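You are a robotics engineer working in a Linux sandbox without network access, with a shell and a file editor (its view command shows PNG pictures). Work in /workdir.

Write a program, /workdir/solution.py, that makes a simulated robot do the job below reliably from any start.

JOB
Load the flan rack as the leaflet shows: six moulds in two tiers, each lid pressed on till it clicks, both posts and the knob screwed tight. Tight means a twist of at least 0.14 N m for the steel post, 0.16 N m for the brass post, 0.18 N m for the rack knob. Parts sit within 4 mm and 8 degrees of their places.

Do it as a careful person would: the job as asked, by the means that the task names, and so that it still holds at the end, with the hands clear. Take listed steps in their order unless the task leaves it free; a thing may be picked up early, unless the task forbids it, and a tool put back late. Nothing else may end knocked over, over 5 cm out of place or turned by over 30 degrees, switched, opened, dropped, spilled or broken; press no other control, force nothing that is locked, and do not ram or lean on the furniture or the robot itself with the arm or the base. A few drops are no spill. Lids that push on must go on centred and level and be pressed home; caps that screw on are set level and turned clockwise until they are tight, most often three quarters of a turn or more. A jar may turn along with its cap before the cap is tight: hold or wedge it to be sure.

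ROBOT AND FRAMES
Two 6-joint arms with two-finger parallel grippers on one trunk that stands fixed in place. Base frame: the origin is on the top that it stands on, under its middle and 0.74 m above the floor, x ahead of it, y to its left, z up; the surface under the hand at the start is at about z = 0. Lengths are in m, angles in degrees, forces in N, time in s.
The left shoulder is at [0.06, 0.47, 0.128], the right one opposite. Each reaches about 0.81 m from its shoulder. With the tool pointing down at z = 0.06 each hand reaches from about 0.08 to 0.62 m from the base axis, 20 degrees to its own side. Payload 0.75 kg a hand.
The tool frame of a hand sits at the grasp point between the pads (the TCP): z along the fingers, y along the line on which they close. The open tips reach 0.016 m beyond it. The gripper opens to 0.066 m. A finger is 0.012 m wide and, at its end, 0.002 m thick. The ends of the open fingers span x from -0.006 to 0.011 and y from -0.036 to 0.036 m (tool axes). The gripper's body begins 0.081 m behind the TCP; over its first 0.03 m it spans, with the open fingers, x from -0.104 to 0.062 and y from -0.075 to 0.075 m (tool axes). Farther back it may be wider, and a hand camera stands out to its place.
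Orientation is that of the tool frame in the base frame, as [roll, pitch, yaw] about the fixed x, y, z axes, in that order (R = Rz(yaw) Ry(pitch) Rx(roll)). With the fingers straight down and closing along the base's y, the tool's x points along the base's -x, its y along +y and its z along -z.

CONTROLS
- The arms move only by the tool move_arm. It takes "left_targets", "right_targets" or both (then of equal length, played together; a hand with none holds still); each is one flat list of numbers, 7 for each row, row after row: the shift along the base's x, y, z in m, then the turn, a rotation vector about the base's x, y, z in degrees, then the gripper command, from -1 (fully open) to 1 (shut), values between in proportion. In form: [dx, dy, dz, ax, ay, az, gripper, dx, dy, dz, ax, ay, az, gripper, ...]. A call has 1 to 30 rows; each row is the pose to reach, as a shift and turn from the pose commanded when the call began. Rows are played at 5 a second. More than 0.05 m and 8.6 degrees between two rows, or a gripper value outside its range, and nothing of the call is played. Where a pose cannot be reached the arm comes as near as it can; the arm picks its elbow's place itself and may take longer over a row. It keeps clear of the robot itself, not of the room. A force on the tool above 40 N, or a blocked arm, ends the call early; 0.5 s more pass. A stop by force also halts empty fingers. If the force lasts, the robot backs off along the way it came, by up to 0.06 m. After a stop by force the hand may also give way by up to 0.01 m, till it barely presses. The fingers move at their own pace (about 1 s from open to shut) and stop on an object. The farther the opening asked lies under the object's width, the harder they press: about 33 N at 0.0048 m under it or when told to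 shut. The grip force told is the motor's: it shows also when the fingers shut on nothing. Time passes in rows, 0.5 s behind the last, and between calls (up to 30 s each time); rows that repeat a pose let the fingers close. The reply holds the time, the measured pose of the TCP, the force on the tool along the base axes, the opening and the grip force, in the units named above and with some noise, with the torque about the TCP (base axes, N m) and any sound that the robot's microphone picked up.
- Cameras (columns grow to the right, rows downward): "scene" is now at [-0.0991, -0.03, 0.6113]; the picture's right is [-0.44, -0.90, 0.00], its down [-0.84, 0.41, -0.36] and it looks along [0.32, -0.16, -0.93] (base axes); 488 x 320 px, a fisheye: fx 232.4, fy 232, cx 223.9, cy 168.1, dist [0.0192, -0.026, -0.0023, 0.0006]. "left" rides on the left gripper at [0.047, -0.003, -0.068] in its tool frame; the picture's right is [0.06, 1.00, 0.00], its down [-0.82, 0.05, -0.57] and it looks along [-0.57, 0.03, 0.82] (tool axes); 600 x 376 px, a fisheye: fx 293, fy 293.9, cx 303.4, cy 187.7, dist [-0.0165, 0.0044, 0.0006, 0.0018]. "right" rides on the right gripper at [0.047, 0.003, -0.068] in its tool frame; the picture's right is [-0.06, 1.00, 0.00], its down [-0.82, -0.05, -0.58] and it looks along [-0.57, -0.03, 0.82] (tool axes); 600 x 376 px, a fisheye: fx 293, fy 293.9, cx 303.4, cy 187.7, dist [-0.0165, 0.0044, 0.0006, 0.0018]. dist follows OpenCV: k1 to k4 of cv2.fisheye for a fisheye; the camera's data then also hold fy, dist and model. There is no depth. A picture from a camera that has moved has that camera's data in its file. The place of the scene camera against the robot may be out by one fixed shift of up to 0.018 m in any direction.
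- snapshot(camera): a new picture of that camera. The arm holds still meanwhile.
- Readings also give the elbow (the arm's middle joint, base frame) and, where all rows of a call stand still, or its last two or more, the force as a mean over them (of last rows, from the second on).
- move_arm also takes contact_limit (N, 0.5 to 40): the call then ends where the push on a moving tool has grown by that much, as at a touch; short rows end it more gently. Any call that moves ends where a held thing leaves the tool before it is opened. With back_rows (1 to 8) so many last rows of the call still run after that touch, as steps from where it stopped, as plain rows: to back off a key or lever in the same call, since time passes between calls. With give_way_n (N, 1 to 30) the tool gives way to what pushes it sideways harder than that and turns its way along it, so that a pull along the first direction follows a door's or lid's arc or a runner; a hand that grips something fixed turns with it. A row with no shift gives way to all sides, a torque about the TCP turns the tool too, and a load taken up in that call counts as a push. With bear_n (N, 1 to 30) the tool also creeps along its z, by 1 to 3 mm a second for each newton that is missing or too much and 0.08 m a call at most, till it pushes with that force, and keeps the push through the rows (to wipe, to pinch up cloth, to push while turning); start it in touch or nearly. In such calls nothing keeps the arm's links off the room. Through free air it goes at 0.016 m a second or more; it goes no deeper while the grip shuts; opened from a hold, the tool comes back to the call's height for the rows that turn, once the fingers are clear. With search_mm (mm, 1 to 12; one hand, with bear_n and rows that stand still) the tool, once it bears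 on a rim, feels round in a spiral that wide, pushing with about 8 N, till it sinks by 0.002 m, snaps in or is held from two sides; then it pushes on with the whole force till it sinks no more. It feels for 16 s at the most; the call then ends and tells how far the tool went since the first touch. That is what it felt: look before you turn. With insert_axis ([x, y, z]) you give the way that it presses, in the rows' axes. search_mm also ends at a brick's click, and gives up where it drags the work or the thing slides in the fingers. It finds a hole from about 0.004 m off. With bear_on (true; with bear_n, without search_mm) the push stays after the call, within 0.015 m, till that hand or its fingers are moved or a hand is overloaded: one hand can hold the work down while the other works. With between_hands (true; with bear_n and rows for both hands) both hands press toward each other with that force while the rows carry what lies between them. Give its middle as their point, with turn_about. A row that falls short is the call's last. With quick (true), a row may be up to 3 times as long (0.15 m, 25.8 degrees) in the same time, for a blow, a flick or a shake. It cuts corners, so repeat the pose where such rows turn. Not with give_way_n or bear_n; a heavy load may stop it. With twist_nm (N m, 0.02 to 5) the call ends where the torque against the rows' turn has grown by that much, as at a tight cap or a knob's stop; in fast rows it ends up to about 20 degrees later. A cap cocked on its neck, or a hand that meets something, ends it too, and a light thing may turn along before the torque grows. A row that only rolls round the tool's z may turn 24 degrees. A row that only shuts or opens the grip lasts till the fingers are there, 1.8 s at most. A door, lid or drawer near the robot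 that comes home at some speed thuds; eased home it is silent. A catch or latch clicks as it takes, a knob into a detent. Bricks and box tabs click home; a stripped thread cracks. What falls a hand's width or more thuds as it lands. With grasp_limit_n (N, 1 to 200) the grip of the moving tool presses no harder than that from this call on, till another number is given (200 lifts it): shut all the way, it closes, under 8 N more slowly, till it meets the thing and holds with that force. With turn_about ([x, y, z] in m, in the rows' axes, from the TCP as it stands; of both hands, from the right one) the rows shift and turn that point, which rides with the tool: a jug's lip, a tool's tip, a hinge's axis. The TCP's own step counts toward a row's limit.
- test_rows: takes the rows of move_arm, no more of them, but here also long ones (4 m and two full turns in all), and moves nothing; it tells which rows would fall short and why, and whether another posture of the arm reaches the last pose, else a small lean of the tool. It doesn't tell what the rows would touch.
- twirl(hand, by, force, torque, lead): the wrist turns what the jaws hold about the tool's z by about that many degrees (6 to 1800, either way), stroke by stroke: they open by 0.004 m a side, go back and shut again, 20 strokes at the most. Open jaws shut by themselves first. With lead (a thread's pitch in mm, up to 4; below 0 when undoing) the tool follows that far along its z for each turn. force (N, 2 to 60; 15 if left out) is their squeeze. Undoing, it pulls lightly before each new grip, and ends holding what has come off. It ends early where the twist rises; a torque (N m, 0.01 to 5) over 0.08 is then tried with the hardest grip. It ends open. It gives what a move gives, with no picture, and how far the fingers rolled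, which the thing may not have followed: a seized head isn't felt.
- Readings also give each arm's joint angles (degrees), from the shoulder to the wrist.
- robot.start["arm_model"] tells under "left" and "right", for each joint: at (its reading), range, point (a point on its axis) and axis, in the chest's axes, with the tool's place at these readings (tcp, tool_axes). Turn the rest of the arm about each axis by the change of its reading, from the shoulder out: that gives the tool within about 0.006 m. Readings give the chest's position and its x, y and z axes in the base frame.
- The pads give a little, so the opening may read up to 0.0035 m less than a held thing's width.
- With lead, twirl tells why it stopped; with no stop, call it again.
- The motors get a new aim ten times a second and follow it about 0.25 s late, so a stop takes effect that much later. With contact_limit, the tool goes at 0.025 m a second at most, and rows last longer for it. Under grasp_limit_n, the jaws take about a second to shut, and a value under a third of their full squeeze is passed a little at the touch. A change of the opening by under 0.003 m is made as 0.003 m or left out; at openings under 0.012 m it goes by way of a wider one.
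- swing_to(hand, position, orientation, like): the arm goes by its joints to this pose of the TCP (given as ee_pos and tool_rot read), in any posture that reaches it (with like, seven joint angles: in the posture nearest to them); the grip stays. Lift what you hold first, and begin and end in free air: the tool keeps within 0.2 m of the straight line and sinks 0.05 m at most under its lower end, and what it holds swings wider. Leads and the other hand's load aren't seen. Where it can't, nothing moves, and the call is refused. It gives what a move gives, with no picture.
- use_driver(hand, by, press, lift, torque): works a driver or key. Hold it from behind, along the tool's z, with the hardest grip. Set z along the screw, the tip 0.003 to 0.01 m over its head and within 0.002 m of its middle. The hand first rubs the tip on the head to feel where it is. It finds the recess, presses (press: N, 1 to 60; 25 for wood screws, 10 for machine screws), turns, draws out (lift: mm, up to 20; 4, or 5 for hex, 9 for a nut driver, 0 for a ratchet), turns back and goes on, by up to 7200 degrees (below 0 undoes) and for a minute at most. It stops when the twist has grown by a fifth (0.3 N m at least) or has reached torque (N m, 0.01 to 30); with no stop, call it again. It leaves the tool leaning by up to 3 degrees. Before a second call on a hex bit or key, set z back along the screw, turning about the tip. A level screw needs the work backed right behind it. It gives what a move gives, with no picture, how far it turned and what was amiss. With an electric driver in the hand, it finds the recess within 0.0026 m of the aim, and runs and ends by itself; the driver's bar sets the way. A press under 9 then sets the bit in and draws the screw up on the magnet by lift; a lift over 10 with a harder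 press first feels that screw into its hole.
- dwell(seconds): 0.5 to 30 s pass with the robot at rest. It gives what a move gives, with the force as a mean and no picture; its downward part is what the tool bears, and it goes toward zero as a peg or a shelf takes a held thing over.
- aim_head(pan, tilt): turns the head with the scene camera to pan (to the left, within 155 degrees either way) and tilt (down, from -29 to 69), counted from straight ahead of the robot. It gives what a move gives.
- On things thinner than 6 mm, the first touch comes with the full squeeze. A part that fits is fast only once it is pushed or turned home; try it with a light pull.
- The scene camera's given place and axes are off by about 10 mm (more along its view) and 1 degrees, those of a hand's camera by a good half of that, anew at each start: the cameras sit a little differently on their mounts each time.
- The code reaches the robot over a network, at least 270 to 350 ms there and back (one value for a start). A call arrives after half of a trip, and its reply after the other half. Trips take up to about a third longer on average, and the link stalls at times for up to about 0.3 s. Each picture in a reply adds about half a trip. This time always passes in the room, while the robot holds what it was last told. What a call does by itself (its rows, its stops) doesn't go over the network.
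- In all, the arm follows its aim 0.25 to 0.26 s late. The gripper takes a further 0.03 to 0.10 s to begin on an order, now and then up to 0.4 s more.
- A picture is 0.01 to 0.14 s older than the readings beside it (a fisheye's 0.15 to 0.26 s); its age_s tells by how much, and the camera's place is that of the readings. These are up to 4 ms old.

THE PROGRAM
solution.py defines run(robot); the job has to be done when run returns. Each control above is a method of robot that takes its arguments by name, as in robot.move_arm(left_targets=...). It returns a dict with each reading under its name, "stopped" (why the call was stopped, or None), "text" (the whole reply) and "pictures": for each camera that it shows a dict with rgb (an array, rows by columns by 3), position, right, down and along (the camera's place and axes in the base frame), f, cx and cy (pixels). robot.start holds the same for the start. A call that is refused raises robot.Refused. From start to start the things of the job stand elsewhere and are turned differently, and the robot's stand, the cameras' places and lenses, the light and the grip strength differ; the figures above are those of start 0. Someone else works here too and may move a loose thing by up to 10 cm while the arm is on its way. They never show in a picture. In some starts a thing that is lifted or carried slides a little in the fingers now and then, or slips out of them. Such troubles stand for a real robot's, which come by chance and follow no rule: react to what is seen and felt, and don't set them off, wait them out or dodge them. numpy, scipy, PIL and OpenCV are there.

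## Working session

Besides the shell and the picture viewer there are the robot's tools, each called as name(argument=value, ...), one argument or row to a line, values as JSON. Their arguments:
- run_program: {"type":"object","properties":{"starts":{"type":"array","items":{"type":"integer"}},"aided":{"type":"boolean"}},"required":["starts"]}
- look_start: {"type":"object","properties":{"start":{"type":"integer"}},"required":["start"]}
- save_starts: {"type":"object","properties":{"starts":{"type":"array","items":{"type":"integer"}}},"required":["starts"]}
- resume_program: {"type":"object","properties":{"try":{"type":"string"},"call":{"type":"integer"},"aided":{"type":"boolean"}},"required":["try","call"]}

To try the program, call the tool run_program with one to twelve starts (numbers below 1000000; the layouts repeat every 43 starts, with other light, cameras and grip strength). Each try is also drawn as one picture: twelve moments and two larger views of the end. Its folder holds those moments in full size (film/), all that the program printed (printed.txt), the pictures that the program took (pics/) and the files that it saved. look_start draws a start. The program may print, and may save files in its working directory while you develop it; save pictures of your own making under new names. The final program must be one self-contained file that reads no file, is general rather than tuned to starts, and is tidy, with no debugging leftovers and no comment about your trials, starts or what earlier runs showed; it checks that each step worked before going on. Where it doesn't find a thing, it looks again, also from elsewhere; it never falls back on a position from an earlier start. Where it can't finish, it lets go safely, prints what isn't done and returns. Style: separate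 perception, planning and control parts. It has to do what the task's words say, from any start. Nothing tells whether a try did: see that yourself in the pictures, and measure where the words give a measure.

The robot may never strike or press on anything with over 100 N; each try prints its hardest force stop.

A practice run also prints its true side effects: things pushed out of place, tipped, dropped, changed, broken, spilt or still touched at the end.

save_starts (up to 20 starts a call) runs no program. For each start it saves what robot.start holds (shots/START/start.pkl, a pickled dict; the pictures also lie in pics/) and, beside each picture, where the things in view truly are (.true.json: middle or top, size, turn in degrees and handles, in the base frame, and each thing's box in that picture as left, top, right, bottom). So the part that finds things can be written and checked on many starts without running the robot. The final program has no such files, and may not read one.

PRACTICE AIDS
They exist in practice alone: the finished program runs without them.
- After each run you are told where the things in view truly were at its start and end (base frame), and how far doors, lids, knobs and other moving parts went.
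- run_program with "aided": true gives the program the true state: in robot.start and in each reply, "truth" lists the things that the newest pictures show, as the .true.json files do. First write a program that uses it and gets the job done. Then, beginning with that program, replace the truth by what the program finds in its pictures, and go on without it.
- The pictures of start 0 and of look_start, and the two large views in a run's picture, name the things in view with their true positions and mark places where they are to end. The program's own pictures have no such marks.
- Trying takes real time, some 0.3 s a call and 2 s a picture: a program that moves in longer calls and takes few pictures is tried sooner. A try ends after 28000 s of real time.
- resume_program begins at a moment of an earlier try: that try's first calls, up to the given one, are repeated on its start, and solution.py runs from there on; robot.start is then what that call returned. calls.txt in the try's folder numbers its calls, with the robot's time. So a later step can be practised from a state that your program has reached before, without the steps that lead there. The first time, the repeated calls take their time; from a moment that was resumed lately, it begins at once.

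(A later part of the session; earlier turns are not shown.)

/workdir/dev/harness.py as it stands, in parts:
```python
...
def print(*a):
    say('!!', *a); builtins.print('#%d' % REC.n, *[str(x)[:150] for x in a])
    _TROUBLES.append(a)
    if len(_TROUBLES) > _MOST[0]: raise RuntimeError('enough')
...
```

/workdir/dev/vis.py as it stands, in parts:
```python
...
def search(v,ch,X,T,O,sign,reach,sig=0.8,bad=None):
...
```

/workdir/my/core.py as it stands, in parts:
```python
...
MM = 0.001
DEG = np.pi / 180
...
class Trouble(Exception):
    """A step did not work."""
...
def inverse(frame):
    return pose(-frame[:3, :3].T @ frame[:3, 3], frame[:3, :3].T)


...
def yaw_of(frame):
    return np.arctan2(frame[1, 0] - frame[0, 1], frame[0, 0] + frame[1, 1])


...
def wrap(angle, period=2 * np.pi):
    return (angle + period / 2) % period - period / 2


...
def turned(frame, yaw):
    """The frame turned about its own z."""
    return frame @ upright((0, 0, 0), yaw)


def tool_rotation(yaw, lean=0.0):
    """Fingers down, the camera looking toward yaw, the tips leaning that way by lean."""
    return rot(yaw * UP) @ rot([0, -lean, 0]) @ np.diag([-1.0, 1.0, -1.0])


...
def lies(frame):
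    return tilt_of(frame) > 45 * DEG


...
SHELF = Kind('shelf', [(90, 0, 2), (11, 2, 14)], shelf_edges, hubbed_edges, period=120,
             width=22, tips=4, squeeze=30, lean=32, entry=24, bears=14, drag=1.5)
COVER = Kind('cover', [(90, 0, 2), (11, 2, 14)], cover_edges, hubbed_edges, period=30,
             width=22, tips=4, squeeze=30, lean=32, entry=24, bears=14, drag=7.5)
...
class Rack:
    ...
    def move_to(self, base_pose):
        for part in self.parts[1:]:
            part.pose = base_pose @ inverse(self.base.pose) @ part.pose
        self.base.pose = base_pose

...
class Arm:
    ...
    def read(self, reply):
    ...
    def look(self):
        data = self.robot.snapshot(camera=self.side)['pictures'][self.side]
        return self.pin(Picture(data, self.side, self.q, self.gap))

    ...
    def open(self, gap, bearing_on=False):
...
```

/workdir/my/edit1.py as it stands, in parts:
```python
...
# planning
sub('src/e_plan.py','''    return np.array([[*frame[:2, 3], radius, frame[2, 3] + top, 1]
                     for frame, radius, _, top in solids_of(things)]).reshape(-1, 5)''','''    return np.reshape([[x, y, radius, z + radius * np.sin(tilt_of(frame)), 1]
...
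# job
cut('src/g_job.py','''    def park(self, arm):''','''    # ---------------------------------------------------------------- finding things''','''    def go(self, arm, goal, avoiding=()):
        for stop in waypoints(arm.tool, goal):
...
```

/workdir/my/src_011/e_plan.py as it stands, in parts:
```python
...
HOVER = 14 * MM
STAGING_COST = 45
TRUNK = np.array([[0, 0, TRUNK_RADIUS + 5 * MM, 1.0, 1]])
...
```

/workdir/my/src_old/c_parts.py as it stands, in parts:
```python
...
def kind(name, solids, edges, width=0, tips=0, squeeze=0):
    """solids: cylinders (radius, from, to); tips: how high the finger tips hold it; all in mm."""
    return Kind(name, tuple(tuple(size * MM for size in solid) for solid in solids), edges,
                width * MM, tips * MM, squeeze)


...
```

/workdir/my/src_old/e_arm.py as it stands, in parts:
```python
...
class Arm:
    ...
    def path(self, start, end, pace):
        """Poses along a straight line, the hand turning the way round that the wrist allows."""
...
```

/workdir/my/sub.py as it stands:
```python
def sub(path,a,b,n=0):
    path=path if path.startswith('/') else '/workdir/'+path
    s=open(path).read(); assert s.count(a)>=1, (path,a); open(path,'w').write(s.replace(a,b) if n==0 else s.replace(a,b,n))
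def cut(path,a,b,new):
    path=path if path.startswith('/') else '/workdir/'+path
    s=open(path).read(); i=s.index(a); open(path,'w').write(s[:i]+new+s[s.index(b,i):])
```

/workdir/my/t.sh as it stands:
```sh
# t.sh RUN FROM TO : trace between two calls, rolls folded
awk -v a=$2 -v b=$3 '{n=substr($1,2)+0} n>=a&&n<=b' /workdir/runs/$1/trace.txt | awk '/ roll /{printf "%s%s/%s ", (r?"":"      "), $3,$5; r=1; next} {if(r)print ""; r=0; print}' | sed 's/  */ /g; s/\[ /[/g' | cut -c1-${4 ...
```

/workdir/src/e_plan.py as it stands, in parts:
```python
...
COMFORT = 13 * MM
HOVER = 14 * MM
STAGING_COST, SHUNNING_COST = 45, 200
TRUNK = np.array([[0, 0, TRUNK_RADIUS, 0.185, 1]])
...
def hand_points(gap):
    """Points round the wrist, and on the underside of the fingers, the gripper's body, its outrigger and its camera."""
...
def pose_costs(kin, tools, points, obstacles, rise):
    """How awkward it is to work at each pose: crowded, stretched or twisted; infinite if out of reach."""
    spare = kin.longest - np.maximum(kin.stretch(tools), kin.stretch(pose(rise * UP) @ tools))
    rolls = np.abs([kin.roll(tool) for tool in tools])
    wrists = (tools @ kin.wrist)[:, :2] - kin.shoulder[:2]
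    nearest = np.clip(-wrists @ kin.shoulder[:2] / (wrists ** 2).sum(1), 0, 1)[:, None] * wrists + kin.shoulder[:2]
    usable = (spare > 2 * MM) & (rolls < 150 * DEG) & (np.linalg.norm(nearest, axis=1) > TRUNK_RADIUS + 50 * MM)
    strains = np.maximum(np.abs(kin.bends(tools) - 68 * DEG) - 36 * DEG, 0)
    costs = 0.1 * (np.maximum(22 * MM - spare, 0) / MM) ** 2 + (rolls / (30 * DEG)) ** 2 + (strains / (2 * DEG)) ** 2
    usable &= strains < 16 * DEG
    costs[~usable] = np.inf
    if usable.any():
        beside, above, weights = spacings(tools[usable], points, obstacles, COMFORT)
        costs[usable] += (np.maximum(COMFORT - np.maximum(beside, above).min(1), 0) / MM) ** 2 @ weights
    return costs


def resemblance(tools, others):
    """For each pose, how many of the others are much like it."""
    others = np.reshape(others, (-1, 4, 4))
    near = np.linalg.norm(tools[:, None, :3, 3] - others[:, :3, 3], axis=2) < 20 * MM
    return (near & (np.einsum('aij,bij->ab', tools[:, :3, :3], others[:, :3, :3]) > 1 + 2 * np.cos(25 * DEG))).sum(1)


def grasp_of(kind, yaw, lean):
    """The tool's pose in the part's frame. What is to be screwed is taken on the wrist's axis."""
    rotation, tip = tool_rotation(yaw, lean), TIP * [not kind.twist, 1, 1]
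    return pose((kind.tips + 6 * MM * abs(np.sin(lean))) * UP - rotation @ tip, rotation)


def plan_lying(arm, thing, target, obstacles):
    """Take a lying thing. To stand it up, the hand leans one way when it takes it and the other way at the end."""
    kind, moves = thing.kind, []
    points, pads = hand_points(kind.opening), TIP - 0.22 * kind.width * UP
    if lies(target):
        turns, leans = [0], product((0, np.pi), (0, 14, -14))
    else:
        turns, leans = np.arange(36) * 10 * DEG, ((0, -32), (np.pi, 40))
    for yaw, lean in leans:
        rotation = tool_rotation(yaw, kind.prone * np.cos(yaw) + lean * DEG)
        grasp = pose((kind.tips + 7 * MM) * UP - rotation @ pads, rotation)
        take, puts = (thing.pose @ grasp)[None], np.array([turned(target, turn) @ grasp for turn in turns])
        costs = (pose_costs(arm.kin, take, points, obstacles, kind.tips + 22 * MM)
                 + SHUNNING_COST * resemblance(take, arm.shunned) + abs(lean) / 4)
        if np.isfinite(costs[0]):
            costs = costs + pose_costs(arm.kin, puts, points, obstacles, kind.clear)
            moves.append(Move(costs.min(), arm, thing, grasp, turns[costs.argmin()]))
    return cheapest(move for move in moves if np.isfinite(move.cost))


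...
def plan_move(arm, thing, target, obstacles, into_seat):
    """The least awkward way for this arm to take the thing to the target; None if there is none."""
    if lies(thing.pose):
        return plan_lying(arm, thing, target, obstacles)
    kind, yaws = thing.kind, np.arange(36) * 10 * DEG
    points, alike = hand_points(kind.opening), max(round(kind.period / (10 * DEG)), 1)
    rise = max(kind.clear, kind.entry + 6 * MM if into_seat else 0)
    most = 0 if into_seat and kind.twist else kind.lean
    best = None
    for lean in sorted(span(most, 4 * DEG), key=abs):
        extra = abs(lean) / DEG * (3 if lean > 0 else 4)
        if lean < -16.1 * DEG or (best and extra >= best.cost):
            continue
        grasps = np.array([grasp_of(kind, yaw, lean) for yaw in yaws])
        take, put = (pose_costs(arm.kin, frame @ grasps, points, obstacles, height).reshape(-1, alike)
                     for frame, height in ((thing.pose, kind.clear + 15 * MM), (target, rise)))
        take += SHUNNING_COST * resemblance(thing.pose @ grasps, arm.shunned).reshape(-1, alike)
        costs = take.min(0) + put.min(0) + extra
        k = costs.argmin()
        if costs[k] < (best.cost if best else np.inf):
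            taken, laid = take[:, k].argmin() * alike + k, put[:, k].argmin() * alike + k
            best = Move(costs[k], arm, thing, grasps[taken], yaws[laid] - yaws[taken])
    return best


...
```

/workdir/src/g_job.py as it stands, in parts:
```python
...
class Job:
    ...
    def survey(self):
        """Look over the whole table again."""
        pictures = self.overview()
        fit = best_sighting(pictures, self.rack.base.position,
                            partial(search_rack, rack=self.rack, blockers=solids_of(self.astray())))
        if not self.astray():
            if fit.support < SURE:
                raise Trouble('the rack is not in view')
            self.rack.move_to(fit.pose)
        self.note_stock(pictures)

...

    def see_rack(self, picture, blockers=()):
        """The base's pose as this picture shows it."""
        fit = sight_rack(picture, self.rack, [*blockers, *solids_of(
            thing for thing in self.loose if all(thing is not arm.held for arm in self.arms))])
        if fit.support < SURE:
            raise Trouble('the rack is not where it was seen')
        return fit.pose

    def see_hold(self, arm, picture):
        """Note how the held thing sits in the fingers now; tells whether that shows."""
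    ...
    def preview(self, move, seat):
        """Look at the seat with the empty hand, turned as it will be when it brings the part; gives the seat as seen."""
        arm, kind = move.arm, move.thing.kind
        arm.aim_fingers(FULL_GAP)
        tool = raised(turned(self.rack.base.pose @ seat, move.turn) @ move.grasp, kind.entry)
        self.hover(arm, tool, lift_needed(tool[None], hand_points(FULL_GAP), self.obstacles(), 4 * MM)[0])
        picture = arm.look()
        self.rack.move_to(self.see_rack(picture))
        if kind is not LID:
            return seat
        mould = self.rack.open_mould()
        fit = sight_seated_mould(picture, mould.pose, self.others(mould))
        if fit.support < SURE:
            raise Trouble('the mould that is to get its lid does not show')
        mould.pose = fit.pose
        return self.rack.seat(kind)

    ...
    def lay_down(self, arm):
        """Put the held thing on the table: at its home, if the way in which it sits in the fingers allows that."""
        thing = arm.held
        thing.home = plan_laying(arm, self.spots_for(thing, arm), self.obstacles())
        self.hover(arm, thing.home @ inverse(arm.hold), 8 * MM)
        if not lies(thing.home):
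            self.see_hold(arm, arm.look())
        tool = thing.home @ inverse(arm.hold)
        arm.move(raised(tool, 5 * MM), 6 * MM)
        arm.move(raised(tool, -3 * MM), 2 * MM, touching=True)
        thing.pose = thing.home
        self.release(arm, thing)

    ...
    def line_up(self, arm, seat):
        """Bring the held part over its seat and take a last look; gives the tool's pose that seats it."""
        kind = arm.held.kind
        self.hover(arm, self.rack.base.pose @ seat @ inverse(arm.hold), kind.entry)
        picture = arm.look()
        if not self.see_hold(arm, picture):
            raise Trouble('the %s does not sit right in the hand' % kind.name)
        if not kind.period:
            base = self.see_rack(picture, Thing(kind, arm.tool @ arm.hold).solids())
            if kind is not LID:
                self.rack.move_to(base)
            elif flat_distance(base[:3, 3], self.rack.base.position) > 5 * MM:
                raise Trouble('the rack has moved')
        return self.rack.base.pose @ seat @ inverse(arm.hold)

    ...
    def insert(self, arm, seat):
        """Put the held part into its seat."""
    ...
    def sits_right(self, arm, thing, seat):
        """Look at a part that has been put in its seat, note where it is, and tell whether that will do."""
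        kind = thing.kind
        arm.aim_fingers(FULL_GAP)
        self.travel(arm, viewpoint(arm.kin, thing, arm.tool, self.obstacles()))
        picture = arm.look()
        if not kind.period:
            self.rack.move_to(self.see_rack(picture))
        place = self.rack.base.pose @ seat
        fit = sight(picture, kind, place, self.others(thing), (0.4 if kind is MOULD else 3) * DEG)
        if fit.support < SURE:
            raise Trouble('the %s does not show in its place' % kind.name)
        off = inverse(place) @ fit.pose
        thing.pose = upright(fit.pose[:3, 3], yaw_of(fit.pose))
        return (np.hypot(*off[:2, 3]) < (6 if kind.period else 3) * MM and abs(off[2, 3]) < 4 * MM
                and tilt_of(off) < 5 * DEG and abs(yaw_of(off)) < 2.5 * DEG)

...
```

```bash
cd /workdir; cat > my/stood.py <<'E'
import re,glob,sys
for f in sorted(glob.glob('/workdir/runs/0[234]*/trace.txt')):
    run=f.split('/')[3]
    if run<sys.argv[1]: continue
    L=open(f).read().split('\n'); cur=None
    for l in L:
        m=re.search(r'took (\w+) (\w+) post at .*lean (\d+) yaw (\S+)',l)
        if m: cur=[run,l.split()[0],m[1],m[2],'lean',m[3]] if int(m[3])>20 else None; continue
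        if not cur: continue
        if 'sight_held' in l: cur.append(re.sub(r'\s+',' ',l[l.index('shot'):]))
        if 'release:' in l: m=re.search(r'true .*tilt (\d+)',l); cur.append('| true tilt %s'%(m and m[1]))
        if 'laid down' in l: cur.append(l[l.index('laid'):][10:])
        if '!!' in l or '===' in l:
            if any('shot' in c for c in cur): print(*cur)
            cur=None
E
python my/stood.py 029
```

```text
029_start46 #427 left steel lean 58 shot 430 sup 0.61 64 d [-1.6 9.4 2.1] [ 17.9 2.9 0.1]
034_start46 #630 right steel lean 58 shot 634 sup 0.58 50 d [ 0.5 -0. -1.3] [ 0.3 -0.6 0. ] | true tilt 2 []
035_start47 #444 left steel lean 58 shot 447 sup 0.75 66 d [-0.6 1.1 0.2] [-2.5 0. -0. ] | true tilt 4 []
035_start47 #573 left steel lean 58 shot 576 sup 0.49 46 d [-0.4 0.9 -0.9] [ 1.5 -0.9 0. ] | true tilt 122 [('steel post', 90)]
035_start58 #532 left steel lean 58 shot 535 sup 0.67 55 d [-1. -0.7 0.1] [-0.6 1. 0. ] | true tilt 2 []
035_start62 #380 left steel lean 50 shot 384 sup 0.50 42 d [ 1.3 -23.7 -4.3] [-15.7 -1.1 -0.1] | true tilt 134 [('steel post', 90)]
036_start100 #347 left steel lean 58 shot 350 sup 0.61 59 d [-0.8 -0.7 -0.4] [-3.8 -0.7 0. ] | true tilt 3 []
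036_start100 #429 right steel lean 50 shot 433 sup 0.72 67 d [ -3. -26.5 -0.1] [-18.9 1.7 -0.5] | true tilt 18 [('steel post', 90)]
036_start100 #539 right steel lean 50 shot 543 sup 0.88 66 d [-0.2 -0.7 2.7] [ 1.8 -1. 0. ] | true tilt 1 []
036_start104 #308 left steel lean 58 shot 312 sup 0.68 70 d [ 3.8 -4.7 0.1] [-3.5 -1.8 0. ] | true tilt 2 []
036_start104 #762 right brass lean 50 shot 766 sup 0.67 47 d [ 0.1 -2. -0.1] [-2.4 -0.4 0. ] | true tilt None []
036_start90 #412 right steel lean 58 shot 415 sup 0.60 64 d [ 3.8 -1.7 0.9] [-2.2 -4.3 0. ] | true tilt 2 []
036_start90 #576 right steel lean 58 shot 580 sup 0.57 58 d [ 0.5 3.1 -0.6] [ 3.3 -0.2 -0. ] | true tilt 3 []
036_start90 #1163 right brass lean 58 shot 1166 sup 0.57 56 d [ 0.5 -0.3 -1.8] [ 2.1 1.1 -0. ] | true tilt None []
036_start95 #298 right steel lean 50 shot 301 sup 0.59 42 d [-0.4 0.9 2.5] [ 0.2 -0.3 -0. ] | true tilt 2 []
```

```bash
cd /workdir; cat my/drops.py | head -40; timeout 500 python my/drops.py 2>&1 | tail -40
```

```text
import sys,re,glob; sys.path.insert(0,'/workdir/my')
from v import load
import numpy as np
np.set_printoptions(precision=0,suppress=True,linewidth=200)
for d in sorted(glob.glob('/workdir/runs/0*')):
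    try: txt=open(d+'/trace.txt').read()
    except OSError: continue
    run=d.split('/')[-1]
    if sys.argv[1:] and run<sys.argv[1]: continue
    hits=[int(m[1]) for m in re.finditer(r'#(\d+) +> move_arm.*left the tool',txt)]+[int(m[1]) for m in re.finditer(r'#(\d+) !!.*has left the hand',txt)]
    if not hits: continue
    L,C=load(run)
    for n in hits:
        took=[m for m in re.finditer(r'#(\d+) +took (\w+) ([a-z ]+) at (\[[^\]]*\])',txt) if int(m[1])<=n]
        if not took: continue
        t=took[-1]; c=C[n]; s=t[2]; rows=np.reshape(c['kw'].get(s+'_targets',[0]*7),(-1,7))
        base=[x for k in C if k<n for x in (C[k].get('r') or {}).get('truth',[]) if x['name']=='flan rack base']
        p=np.array(c['r'][s+'_ee_pos'])
        row=re.search(r'row (\d+)',c['r']['text'])
        print(run,n,t[3],'calls after take',n-int(t[1]),'row',row and row[1],'of',len(rows),'from',t[4],'at',p*1e3,'dist to base %.0f'%(1e3*np.hypot(*(p-base[-1]['centre'])[:2])) if base else '')
010_start0 581 brass post calls after take 99 row 3 of 3 from [ 314.7 -308.1    4.1] at [348. -69. 153.] dist to base 11
017_start1 303 steel post calls after take 21 row 6 of 1 from [ 310.6  170.8    7.2] at [222. 368. 245.] dist to base 452
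017_start4 832 cover calls after take 1 row 7 of 20 from [ 414.9 -471.3    5.2] at [ 380. -360.  112.] dist to base 245
017_start6 378 steel post calls after take 103 row 1 of 1 from [ 155.    49.1    0.2] at [357. -72.  80.] dist to base 10
017_start6 501 shelf calls after take 32 row 6 of 6 from [165.8 -92.7  -1. ] at [ 309. -306.   81.] dist to base 249
017_start6 1012 lid calls after take 25 row 6 of 6 from [ 467.5 -244.7    7. ] at [ 408. -421.   50.] dist to base 364
021_start14 546 shelf calls after take 1 row 6 of 13 from [183.2 -43.5   0.7] at [295. -50. 158.] dist to base 80
021_start14 607 shelf calls after take 62 row 5 of 6 from [183.2 -43.5   0.7] at [240. -40.  58.] dist to base 137
021_start14 666 shelf calls after take 121 row 6 of 6 from [183.2 -43.5   0.7] at [238. -45.  56.] dist to base 138
022_start4 437 steel post calls after take 135 row 5 of 1 from [221.  -20.9   2.7] at [ 212. -379.  240.] dist to base 281
029_start46 269 steel post calls after take 1 row 10 of 13 from [ 314.3  168.7    5.9] at [218. -17.  88.] dist to base 168
029_start55 408 shelf calls after take 1 row 12 of 19 from [ 401.6  231.2    6.7] at [292. -21. 154.] dist to base 104
034_start46 564 steel post calls after take 1 row 6 of 12 from [208.6 -25.4   3.1] at [322. -51. 160.] dist to base 59
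036_start90 347 steel post calls after take 23 row 6 of 11 from [ 225.3   74.5   34.7] at [ 102. -222.   72.] dist to base 242
```

```bash
cd /workdir; sh my/t.sh 021_start14 520 740 220 | grep -v "settle\| dip\|sight_rack" | cut -c1-220 | head -50; echo; sh my/t.sh 029_start55 400 520 220 | grep -v "settle\| dip\|sight_rack\|stock" | head -30; echo;  sh my/t.sh 036_start100 690 830 220 | grep -v "settle\| dip\|sight_rack" | head -30; grep -h "LANDED shelf\|DROP shelf\|LANDED cover\|DROP cover" runs/03[56]*/trace.txt | cut -c1-200
```

```text
#523 shut gap 20.20 N 32.90
#524 took left shelf at [385.7 279.5 6.1] lean 0 yaw -20 cost 0 true [380. 284.] z 27.0 tilt 0 yaw -87.0
#526 sight_held shelf shot 526 sup 0.77 184 d [0. -0. -0.2] [0.1 -0.1 2.6]
#528 release: foot [184.2 -45.4 -1.2] tilt 0.0 q [75.5 42. 65.8 0.6 73.8 -6.1] true [183. -43.] z 0.0 tilt 0 yaw -150.0
#531 laid down []
#531 === t 1037 cpu 74 put on a shelf 10
#531 choose right shelf at [184. -44. 0.] lean 0 yaw 60 cost 5 spot None seat [375.6 -68.2 82.2]
#534 preview seat shift [0. -0. 0.]
#536 sight shelf shot 536 sup 0.90 342 d [5.3 10.5 0.7] [0.1 -0. -0.8]
#538 sight shelf shot 538 sup 0.82 211 d [-0.1 -0. 0.1] [0.1 0. 0. ]
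#544 shut gap 20.80 N 33.70
#545 took right shelf at [183.2 -43.5 0.7] lean 0 yaw 59 cost 5 true [182. -42.] z 18.0 tilt 0 yaw -149.0
#546 > move_arm stopped in row 6 (right hand): the held thing left the tool; the commanded pose is now the measured one
#546 !! Trouble: the right arm was stopped: stopped in row 6 (right hand): the held thing left the tool; the commanded pose is now the measured one.
#590 stock cover [404. -426. 6.]; shelf [248. -50. 0.]; mould [240. 336. 6.]; mould [474. 94. 6.]; mould [302. 98. 6.]; lid [298. -244. 6.]; lid [468. -246. 6.]; lid [220. -490. 6.]; brass post [308. -310. 6.]; knob [414
#590 === t 1165 cpu 90 put on a shelf 10
#590 choose right shelf at [248. -50. 0.] lean 0 yaw 31 cost 7 spot None seat [375.5 -68.9 83.3]
#592 preview seat shift [0. -0. 0.]
#594 sight shelf shot 594 sup 0.12 33 d [5.9 -5.4 4.7] [0.1 -0. 59.4]
#594 search_fallen shelf shot 594 sup 0.83 281 d [-6.8 -1.6 11.2] [2. -6.8 0.9]
#594 refound [240.4 -51.8 0.1] axis [-11.7 -3.6 99.2] q [68.7 18. 82.5 -0.3 78.3 34.3] true [239. -50.] z -3.0 tilt 7 yaw -148.0
#596 sight shelf shot 596 sup 0.79 205 d [-0.4 -0. 0.2] [0.1 0. 0.1]
#596 refound [240. -51.9 0.4] axis [-11.7 -3.7 99.2] q [70.1 22.6 94.1 -7. 57.4 8.5] true [239. -50.] z -3.0 tilt 7 yaw -148.0
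#606 shut gap 20.80 N 32.90
#607 > move_arm stopped in row 5 (right hand): the held thing left the tool; the commanded pose is now the measured one
#607 !! Trouble: the right arm was stopped: stopped in row 5 (right hand): the held thing left the tool; the commanded pose is now the measured one.
#652 stock cover [404. -428. 6.]; shelf [244. -52. 0.]; mould [302. 98. 6.]; mould [240. 336. 6.]; mould [474. 94. 6.]; lid [470. -246. 6.]; lid [298. -244. 6.]; lid [220. -490. 6.]; brass post [308. -310. 6.]; knob [414
#652 === t 1316 cpu 116 put on a shelf 10
#652 choose right shelf at [244. -52. 0.] lean 0 yaw 84 cost 6 spot None seat [375. -67.8 82.2]
#654 preview seat shift [0. -0. 0.]
#656 sight shelf shot 656 sup 0.12 42 d [4.6 6.7 4.5] [-0.1 0. -23.1]
#656 search_fallen shelf shot 656 sup 0.90 323 d [-1.9 -1.6 11.3] [2.3 -6.7 4.3]
#656 refound [241.3 -53.9 0.3] axis [-11.4 -4.5 99.2] q [66.3 16.7 84.4 -0.3 77.6 -21.5] true [241. -53.] z -3.0 tilt 7 yaw -145.0
#658 sight shelf shot 658 sup 0.81 206 d [-0.1 0. 0.2] [-0.1 -0.1 0.1]
#658 refound [241.2 -53.9 0.4] axis [-11.5 -4.4 99.2] q [69.7 22.2 94.8 -6.4 56.6 4.5] true [241. -53.] z -3.0 tilt 7 yaw -145.0
#665 shut gap 20.80 N 33.10
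#666 > move_arm stopped in row 6 (right hand): the held thing left the tool; the commanded pose is now the measured one
#666 !! Trouble: the right arm was stopped: stopped in row 6 (right hand): the held thing left the tool; the commanded pose is now the measured one.
#711 stock cover [406. -424. 6.]; shelf [236. -58. 0.]; mould [302. 98. 6.]; mould [474. 94. 6.]; mould [238. 338. 6.]; lid [470. -244. 6.]; lid [298. -242. 6.]; lid [220. -488. 6.]; brass post [310. -310. 6.]; knob [414
#711 === t 1466 cpu 144 put on a shelf 10
#711 choose right shelf at [236. -58. 0.] lean 0 yaw 116 cost 11 spot None seat [376. -69.6 80. ]
#713 preview seat shift [0. 0. 0.]
#715 sight shelf shot 715 sup 0.11 40 d [2.8 6. 3.2] [-0.2 -0. -52.7]
#715 search_fallen shelf shot 715 sup 0.85 304 d [6.4 2.5 11.1] [2.4 -6.6 5.6]
#715 refound [241.6 -55.8 0. ] axis [-11.3 -4.7 99.2] q [65.8 16.1 85.4 -0.5 76.9 -53.2] true [241. -55.] z -3.0 tilt 7 yaw -143.0
#717 sight shelf shot 717 sup 0.80 207 d [-0.3 -0.2 0.5] [-0.1 -0.1 0. ]
#717 refound [241.3 -56. 0.5] axis [-11.4 -4.6 99.2] q [69.4 21.9 95.2 -6.3 56.8 12.9] true [241. -55.] z -3.0 tilt 7 yaw -143.0
#727 shut gap 20.20 N 32.60
#728 took right shelf at [242.1 -55.7 11.6] lean 0 yaw 56 cost 5 true [241. -57.] z 16.0 tilt 7 yaw -145.0
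#730 sight_held shelf shot 730 sup 0.73 160 d [0.4 0.8 -0.3] [-0.3 0.4 -1.6]

#406 shut gap 20.20 N 27.10
#407 took left shelf at [401.6 231.2 6.7] lean 20 yaw -20 cost 66 true [400. 233.] z 22.0 tilt 1 yaw -89.0
#408 > move_arm stopped in row 12 (left hand): the held thing left the tool; the commanded pose is now the measured one
#408 !! Trouble: the left arm was stopped: stopped in row 12 (left hand): the held thing left the tool; the commanded pose is now the measured one.
#451 === t 798 cpu 56 put on a shelf 10
#451 choose right shelf at [308. 12. 6.] lean 0 yaw 74 cost 5 spot None seat [253.6 -120.4 84.1]
#453 preview seat shift [0. 0. 0.]
#455 sight shelf shot 455 sup 0.35 132 d [1.3 8. 5. ] [0. 0.4 3.3]
#455 search_fallen shelf shot 455 sup 0.86 328 d [2.7 7.7 5.1] [-3.2 0.7 24.6]
#457 sight shelf shot 457 sup 0.35 93 d [-0.7 -0.7 3.1] [-0.6 0.2 1. ]
#457 !! Trouble: the shelf is not where it was seen.
#499 === t 923 cpu 83 put on a shelf 10
#499 choose right shelf at [286. -10. 0.] lean 0 yaw 75 cost 5 spot None seat [253.6 -120.6 82.6]
#501 preview seat shift [0. 0. 0.]
#503 sight shelf shot 503 sup 0.09 25 d [1.9 -6.1 1.3] [0.2 -0.1 22.5]
#503 search_fallen shelf shot 503 sup 0.83 344 d [24.9 29.7 11.1] [-3.2 0.7 24.7]
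#505 sight shelf shot 505 sup 0.79 231 d [-0.1 -0.1 0.1] [-3.1 0.1 -0.1]
#509 shut gap 21.60 N 27.00
#510 took right shelf at [310.8 19.6 11.2] lean 0 yaw 105 cost 7 true [314. 19.] z 14.0 tilt 4 yaw -126.0
#512 sight_held shelf shot 512 sup 0.74 185 d [-0.6 -1. -2.3] [-2. 1. -0.2]

 -105/-0.07 -105/-0.07 -105/-0.11 
#695 sight steel post shot 695 sup 0.66 74 d [-0.6 -0.3 -0.4] [-0.4 0.4 0. ]
#697 shut gap 18.10 N 32.50
#697 regrip h 0.25 N 50.00 true [374. -65.] z 14.0 tilt 0 yaw -125.0 r 0.0 ang 0.0 dyaw 186.1 base [374. -65.] 90.0 | plate true [374. -65.] z 0.0 tilt 0 yaw 90.0 r 0.0 ang 0.0 dyaw 0.0 base [374. -65.] 90.0
 3/0.29 3/0.31 3/0.36 3/0.29 3/0.30 3/0.24 3/0.22 3/0.31 3/0.31 
#706 wound 24.53 idle 0.09
#706 release: foot [371.5 -67.9 14. ] tilt 2.0 q [52.9 34. 68.3 -0.3 76.7 -135.8] true [374. -65.] z 14.0 tilt 0 yaw -125.0 r 0.0 ang 0.0 dyaw 186.1 base [374. -65.] 90.0
#709 === t 1388 cpu 105 put on a shelf 3
#709 choose left shelf at [390. 280. 6.] lean 4 yaw -20 cost 12 spot [188. -98.] seat [375. -68.6 81.5]
#713 sight shelf shot 713 sup 0.17 65 d [6. 0.2 -0.9] [0. -0.1 -6.9]
#713 search_fallen shelf shot 713 sup 0.75 296 d [-4.7 -1.7 -0.1] [-0.2 -0.1 59.8]
#715 sight shelf shot 715 sup 0.80 230 d [0.1 0.1 0.6] [0.2 -0. 0.1]
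#724 shut gap 20.10 N 32.70
#725 took left shelf at [385.3 278.3 6.5] lean 4 yaw -20 cost 12 true [379. 285.] z 25.0 tilt 1 yaw -88.0
#725 laying home [188. -98. 0.] tilt 0
#726 DROP shelf row 9 of 21 hand [252.8 26.7 126.8] from base 155 []
#726 !! Trouble: test drop.
#769 stock cover [406. -426. 6.]; mould [474. 94. 6.]; mould [238. 336. 6.]; lid [468. -246. 6.]; lid [298. -244. 6.]; lid [220. -490. 6.]; brass post [310. -310. 6.]; knob [414. -304. 6.] base [377.4 -69.4 0.2] -0.89 of
#769 LANDED shelf seen 769 (array([210., 110., 35.]), 'tilt', 19, 'from base 240') base [374. -65. 13.] 90.00 believed []
#769 === t 1526 cpu 134 put on a shelf 3
#769 !! Trouble: no shelf is in view.
#811 stock cover [404. -428. 6.]; mould [474. 94. 6.]; mould [238. 336. 6.]; lid [298. -244. 6.]; lid [468. -246. 6.]; lid [220. -490. 6.]; brass post [308. -310. 6.]; knob [414. -304. 6.] base [374. -69.1 0.5] -1.36 off
#811 === t 1627 cpu 149 put on a shelf 3
#811 !! Trouble: no shelf is in view.
#726 DROP shelf row 9 of 21 hand [ 252.8   26.7  126.8] from base 155 []
#769 LANDED shelf seen 769 (array([ 210.,  110.,   35.]), 'tilt', 19, 'from base 240') base [374. -65.  13.] 90.00 believed []
#574 DROP shelf row 13 of 19 hand [269.1 -78.5 169.2] from base 6 []
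#617 LANDED shelf seen 617 (array([ 325.,   93.,   17.]), 'tilt', 3, 'from base 173') base [269. -71.  13.] -88.00 believed [array([ 326.,   90.,    6.])]
#768 DROP shelf row 5 of 19 hand [ 359.5   49.4  119.8] from base 175 []
#811 LANDED shelf seen 811 (array([ 381.,  126.,   13.]), 'tilt', 0, 'from base 255') base [ 322. -122.   13.] -99.00 believed [array([ 388.,  132.,    6.])]
```

```bash
cd /workdir; cp -r src src_ctx14; python - <<'E'
import sys; sys.path.insert(0,'my')
from sub import *
P='src/e_plan.py'
sub(P,'''    """How awkward it is to work at each pose: crowded, stretched or twisted; infinite if out of reach."""''',
'''    """How awkward it is to work at each pose: crowded, stretched or twisted; infinite if out of reach or blocked."""''')
sub(P,'''        costs[usable] += (np.maximum(COMFORT - np.maximum(beside, above).min(1), 0) / MM) ** 2 @ weights
''','''        room = np.maximum(beside, above).min(1)
        blocked = (room[:, weights == 1] < -2 * MM).any(1)
        costs[usable] += np.where(blocked, np.inf, (np.maximum(COMFORT - room, 0) / MM) ** 2 @ weights)
''')
cut(P,'def resemblance(','def grasp_of','''def shunning_costs(tools, failed):
    """What it costs that each pose is much like some that have failed; infinite if it is like many."""
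    failed = np.reshape(failed, (-1, 4, 4))
    near = np.linalg.norm(tools[:, None, :3, 3] - failed[:, :3, 3], axis=2) < 20 * MM
    alike = np.einsum('aij,bij->ab', tools[:, :3, :3], failed[:, :3, :3]) > 1 + 2 * np.cos(25 * DEG)
    count = (near & alike).sum(1)
    return np.where(count < 5, 200 * count, np.inf)


''')
sub(P,'STAGING_COST, SHUNNING_COST = 45, 200','STAGING_COST = 45')
sub(P,'''    for yaw, lean in leans:
        rotation = tool_rotation(yaw, kind.prone * np.cos(yaw) + lean * DEG)
''','''    for (yaw, lean), aside in product(leans, (0, 16, -16)):
        rotation = tool_rotation(yaw + aside * DEG, kind.prone * np.cos(yaw) + lean * DEG)
''')
sub(P,'''+ SHUNNING_COST * resemblance(take, arm.shunned) + abs(lean) / 4)''','''+ shunning_costs(take, arm.shunned) + abs(lean) / 4 + 3 * abs(aside))''')
sub(P,'''SHUNNING_COST * resemblance(thing.pose @ grasps, arm.shunned)''','''shunning_costs(thing.pose @ grasps, arm.shunned)''')
sub(P,'''    """The least awkward way for this arm to take the thing to the target; None if there is none."""
''','''    """The least awkward way for this arm to take the thing to the target; None if there is none.

    The shelf's hub has 24 flats. Taken by two corners, it would turn in the fingers.
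    """
''')
sub(P,'''    kind, yaws = thing.kind, np.arange(36) * 10 * DEG
    points, alike = hand_points(kind.opening), max(round(kind.period / (10 * DEG)), 1)
''','''    kind = thing.kind
    yaws = (np.arange(7.5, 360, 15) if kind is SHELF else np.arange(0, 360, 10)) * DEG
    points, alike = hand_points(kind.opening), max(round(kind.period / (yaws[1] - yaws[0])), 1)
''')
J='src/g_job.py'
sub(J,'''        if not lies(thing.home):
            self.see_hold(arm, arm.look())
''','''        if not lies(thing.pose) and not lies(thing.home):
            self.see_hold(arm, arm.look())
''')
sub(J,'''    def see_rack(self, picture, blockers=()):''','''    def note_rack(self, seen):
        """Note where the rack is. A plate on top that shows turned may have turned alone, and is to be put on anew."""
        top, turn = self.rack.parts[-1], yaw_of(inverse(self.rack.base.pose) @ seen)
        self.rack.move_to(seen)
        if top.kind in (SHELF, COVER) and abs(wrap(turn, top.kind.period)) > 3 * DEG:
            self.loose.append(self.rack.parts.pop())
            self.rack.move_to(turned(seen, -turn))
            raise Trouble('the %s has turned' % top.kind.name)

    def see_rack(self, picture, blockers=()):''')
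sub(J,'self.rack.move_to(self.see_rack(','self.note_rack(self.see_rack(')
sub(J,'''                self.rack.move_to(base)
''','''                self.note_rack(base)
''')
sub(J,'''            self.rack.move_to(fit.pose)
''','''            self.note_rack(fit.pose)
''')
E
grep -n "note_rack\|move_to" src/g_job.py; cat my/yawlog.py; cat my/st.py
```

```text
124:            self.note_rack(fit.pose)
167:    def note_rack(self, seen):
170:        self.rack.move_to(seen)
173:            self.rack.move_to(turned(seen, -turn))
200:        self.note_rack(self.see_rack(picture))
368:                self.note_rack(base)
378:        self.note_rack(self.see_rack(picture, Thing(kind, arm.tool @ arm.hold).solids()))
415:            self.note_rack(self.see_rack(picture))
530:        self.rack.move_to(pose(shift) @ self.rack.base.pose)
from ly import *
run,name,a,b=sys.argv[1],sys.argv[2],int(sys.argv[3]),int(sys.argv[4])
L,C=log(run)
for n in range(a,b+1):
    l=C[n]; r=l.get('r') or {}; T={t['name']:t for t in r.get('truth') or []}
    side='left' if 'left_targets' in l['kw'] or l['kw'].get('camera')=='left' or l['kw'].get('hand')=='left' else 'right'
    t=T.get(name); s='%d %s %s'%(n,l['name'][:4],side[0])
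    if side+'_tool_rot' in r:
        R=Rotation.from_euler('xyz',r[side+'_tool_rot'],degrees=True).as_matrix(); yy=np.degrees(np.arctan2(R[1,1],R[0,1]))
        s+=' pos %s yyaw %.1f yslope %.1f gap %.1f'%(np.array(r[side+'_ee_pos'])/MM,yy,np.degrees(np.arcsin(R[2,1])),r[side+'_finger_gap']/MM)
        if t: s+=' | rel %.0f'%wrap((t['yaw']-yy)*DEG)*1 if 0 else ' | rel %.0f'%((t['yaw']-yy+180)%360-180)
    if t: s+=' true %s yaw %.0f tilt %d'%(np.array(t['centre'])/MM,t['yaw'],t['tilt'])
    print(re.sub(' +',' ',s) if (re:=__import__('re')) else s)
"""Load a saved state of a run into a Job (no robot)."""
import sys,gzip,pickle; sys.path.insert(0,'/workdir/my')
import core
from core import *
np.set_printoptions(precision=1,suppress=True,linewidth=200,sign=' ')
class R:
    class Refused(Exception): pass
class U(pickle.Unpickler):
    def persistent_load(s,i): return R if i[0]=='robot' else next(k for k in list(STOCK)+[BASE] if k.name==i[1])
def state(run,n):
    import cv2
    r=pickle.load(open('/workdir/runs/%s/log.pkl'%run,'rb'))['r']; R.start=r
    job=Job(R); d=U(gzip.open('/workdir/runs/%s/state_%d.pkl'%(run,n))).load()
    things=[Thing(t['kind'],t['pose']) for t in d['things']]
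    for t,x in zip(things,d['things']): t.__dict__.update(x)
    job.loose,parts=things[:d['nloose']],things[d['nloose']:]
    job.rack=Rack(parts[0]); job.rack.parts,job.rack.level=parts,d['level']
    job.ground=Ground.__new__(Ground); job.ground.__dict__.update(d['ground']); job.__dict__.update(d['rest'])
    for a,x in zip(job.arms,d['arms']): a.__dict__.update(x)
    return job
def text(m): return '%s lean %.0f yaw %.0f cost %.0f'%(m.arm.side[0],tilt_of(-m.grasp)/DEG,tool_yaw(m.thing.pose@m.grasp)/DEG,m.cost) if m else '-'
```

```bash
cd /workdir; cat > my/turnchk.py <<'E'
import re,glob,sys
out=[]
for f in sorted(glob.glob('/workdir/runs/0[234]*/trace.txt')):
    run=f.split('/')[3]
    if run<sys.argv[1]: continue
    on=None
    for l in open(f):
        if '===' in l:
            if on and on[3:]: print(*on)
            m=re.search(r'put on a (brass|knob)',l); on=[run,l.split()[0],m[1]] if m else None
        if on and 'sight_rack' in l: on.append('%s(%s)'%(re.findall(r'-?\d+\.\d*',l)[-1],re.search(r'sup (\S+)',l)[1]))
E
python my/turnchk.py 021 | cut -c1-150
```

```text
021_start10 #477 brass -0.1(0.82) -0.(0.83) -0.(0.85)
021_start10 #866 knob 0.1(0.77) 0.1(0.77) -0.4(0.79)
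021_start13 #572 brass -1.(0.81) 0.1(0.89) -0.(0.81)
021_start13 #984 knob 0.3(0.66) -0.3(0.65) 0.3(0.70)
021_start14 #740 brass 0.(0.81) -0.(0.81) 0.(0.74) -0.(0.83) 0.(0.81)
021_start14 #1219 knob -0.9(0.69) 0.7(0.68) -0.4(0.63)
021_start4 #512 brass -0.4(0.80) -0.1(0.85) 0.(0.81)
021_start4 #996 knob 0.4(0.69) -0.6(0.74) 0.4(0.69)
021_start8 #431 brass 0.5(0.81) 0.(0.84) -0.(0.82)
021_start8 #907 knob 0.(0.72) -0.(0.73) 0.4(0.69)
021_start9 #451 brass -0.7(0.80) -0.1(0.86) 0.(0.89)
021_start9 #822 knob 0.1(0.68) -0.1(0.74) 0.1(0.75)
022_start10 #461 brass -0.2(0.79) -0.(0.81) -0.(0.83)
022_start10 #833 knob 0.3(0.77) 0.1(0.74) -0.5(0.78)
022_start15 #448 brass -0.3(0.83) 0.(0.79) 0.1(0.80)
022_start15 #886 knob -0.(0.74) -0.4(0.75) 0.7(0.80)
022_start17 #434 brass -1.(0.79) 0.1(0.81) -0.(0.86)
022_start17 #908 knob -0.2(0.69) 0.(0.64) -0.2(0.68)
022_start19 #531 brass -1.3(0.83) -0.(0.89) -0.1(0.86)
022_start19 #915 knob -0.(0.71) -0.3(0.71) 0.3(0.70)
022_start4 #505 brass -0.6(0.83) 0.(0.87) -0.(0.82)
022_start4 #970 knob 0.5(0.68) 0.4(0.68) -0.5(0.70)
025_start43 #481 brass -0.3(0.78) 0.1(0.79) 0.(0.80) -0.1(0.72)
025_start43 #876 knob 0.(0.72) -0.1(0.75) -0.1(0.83)
025_start48 #435 brass -0.3(0.80) -0.(0.85) -0.(0.84)
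025_start48 #819 knob 0.2(0.68) -0.3(0.70) 0.1(0.74)
025_start50 #467 brass -0.3(0.84) 0.(0.83) -0.1(0.81)
025_start50 #836 knob -0.1(0.73) -0.(0.82) 0.3(0.81)
025_start54 #460 brass -1.(0.83) 0.1(0.75) -0.1(0.84)
025_start54 #861 knob -0.3(0.70) 0.(0.72) 0.4(0.78) -0.2(0.81)
025_start59 #465 brass -0.6(0.80) -0.(0.84) 0.(0.86)
025_start59 #845 knob 0.2(0.71) -0.2(0.74) 0.4(0.67)
025_start61 #416 brass -0.4(0.86) 0.1(0.87) -0.1(0.86)
025_start61 #762 knob 0.8(0.69) 0.3(0.75) -0.7(0.73)
029_start44 #433 brass -0.7(0.80) -0.(0.83) 0.(0.85)
029_start44 #955 knob -0.2(0.72) -0.6(0.70) 0.6(0.70)
029_start45 #425 brass 0.1(0.80) -0.(0.81) -0.1(0.79)
029_start45 #826 knob 0.4(0.71) -0.7(0.81) 0.4(0.80)
029_start52 #494 brass -0.5(0.81) -0.(0.85) 0.(0.84)
029_start52 #907 knob 0.3(0.75) -0.3(0.73) 0.3(0.73)
029_start55 #526 brass -0.(0.82) 0.1(0.82) -0.1(0.84)
029_start55 #1041 knob -0.3(0.72) 0.3(0.81) 0.(0.83)
034_start46 #824 brass -0.8(0.81) 0.(0.79) -0.(0.78)
034_start46 #1237 knob -0.1(0.72) -0.(0.82) -0.2(0.77)
036_start104 #655 brass -0.3(0.83) 0.3(0.85) 0.1(0.79) 0.(0.83)
036_start104 #771 brass -1.6(0.34) -7.1(0.34) -17.9(0.83) -7.2(0.34) -7.3(0.14) -17.4(0.70)
036_start104 #816 brass -0.(0.79) -1.8(0.35) -3.3(0.42) -0.5(0.35) -0.5(0.55) 0.(0.34) 4.(0.32)
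036_start104 #874 brass -3.5(0.42) -4.3(0.43) -0.2(0.27) -0.2(0.27) 0.9(0.37) -3.1(0.18)
036_start104 #916 brass 0.5(0.29) 0.5(0.28) 1.8(0.36) 3.2(0.37) -2.1(0.43) -2.5(0.40)
036_start104 #958 brass 3.1(0.35) 6.3(0.43) 2.1(0.40) 2.5(0.40) -2.(0.40) -0.6(0.18)
036_start104 #1000 brass -3.2(0.40) -3.9(0.42) 0.(0.29) -0.1(0.32) 6.3(0.41) 4.9(0.15)
036_start104 #1042 brass -0.2(0.33) -0.2(0.32) 1.1(0.39) 2.5(0.38) -0.8(0.48) -0.8(0.48)
036_start104 #1084 brass 1.9(0.37) 4.6(0.40) 1.(0.40) 3.4(0.40) -1.6(0.44) -21.9(0.22)
036_start104 #1126 brass -2.7(0.43) -2.4(0.41) 1.3(0.31) 1.3(0.29) 7.5(0.35) 6.9(0.13)
036_start104 #1168 brass 0.1(0.32) 0.3(0.34) 2.3(0.43) 2.8(0.41) -2.1(0.41) -2.9(0.42)
036_start104 #1210 brass 1.8(0.45) 1.7(0.41) -0.8(0.40) -1.5(0.39) -3.6(0.40) 9.3(0.14)
036_start104 #1252 brass -3.8(0.40) -3.7(0.40) -0.2(0.35) -0.2(0.26) 1.3(0.37) -6.7(0.21)
036_start104 #1294 brass 0.6(0.32) 0.5(0.33) 2.3(0.40) 2.2(0.41) -0.5(0.49) -1.8(0.47)
036_start104 #1336 brass 1.(0.36) 1.1(0.36) 0.6(0.39) 0.5(0.38) -1.8(0.46) 27.3(0.15)
036_start104 #1378 brass 1.5(0.42) 2.2(0.41) 3.9(0.35) 3.9(0.35) 6.5(0.33) -0.1(0.14)
036_start104 #1420 brass 0.8(0.32) 0.6(0.32) 1.3(0.42) 3.6(0.44) -1.4(0.46) -1.7(0.45)
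036_start90 #1077 brass -0.6(0.86) -0.(0.86) 0.(0.84) 0.1(0.81)
036_start90 #1171 brass 0.(0.84) 0.(0.89) 0.1(0.82) 0.(0.83)
036_start90 #1229 brass -2.9(0.83) -2.8(0.83) -2.8(0.82)
036_start90 #1291 brass -1.8(0.82) -1.7(0.83) -1.7(0.79)
036_start90 #1353 brass -1.4(0.85) -1.3(0.80) -1.4(0.81)
036_start90 #1415 brass -4.(0.83) -3.9(0.80) -3.8(0.80)
036_start90 #1475 brass -4.(0.83) -3.9(0.82) -3.7(0.60) 0.8(0.16)
036_start90 #1532 brass -3.(0.86) -2.9(0.80) -3.1(0.79)
036_start90 #1588 brass -2.8(0.80) -2.7(0.83) -2.7(0.81)
036_start90 #1644 brass -3.2(0.84) -3.2(0.84) -2.7(0.58) -0.1(0.16)
036_start90 #1706 brass -5.1(0.84) -4.9(0.78) -5.(0.80)
036_start90 #1768 brass -0.3(0.79) -0.1(0.79) -0.2(0.79)
036_start90 #1823 brass -0.5(0.83) -0.4(0.83) 0.2(0.60)
036_start90 #1878 brass -4.7(0.79) -4.5(0.76) -4.4(0.83)
036_start90 #1935 brass -5.5(0.81) -5.3(0.81) -5.2(0.77)
036_start90 #1997 brass -2.6(0.79) -2.4(0.84) -2.1(0.58) -2.1(0.60)
036_start90 #2058 brass -3.4(0.78) -3.1(0.80) -3.2(0.82)
```

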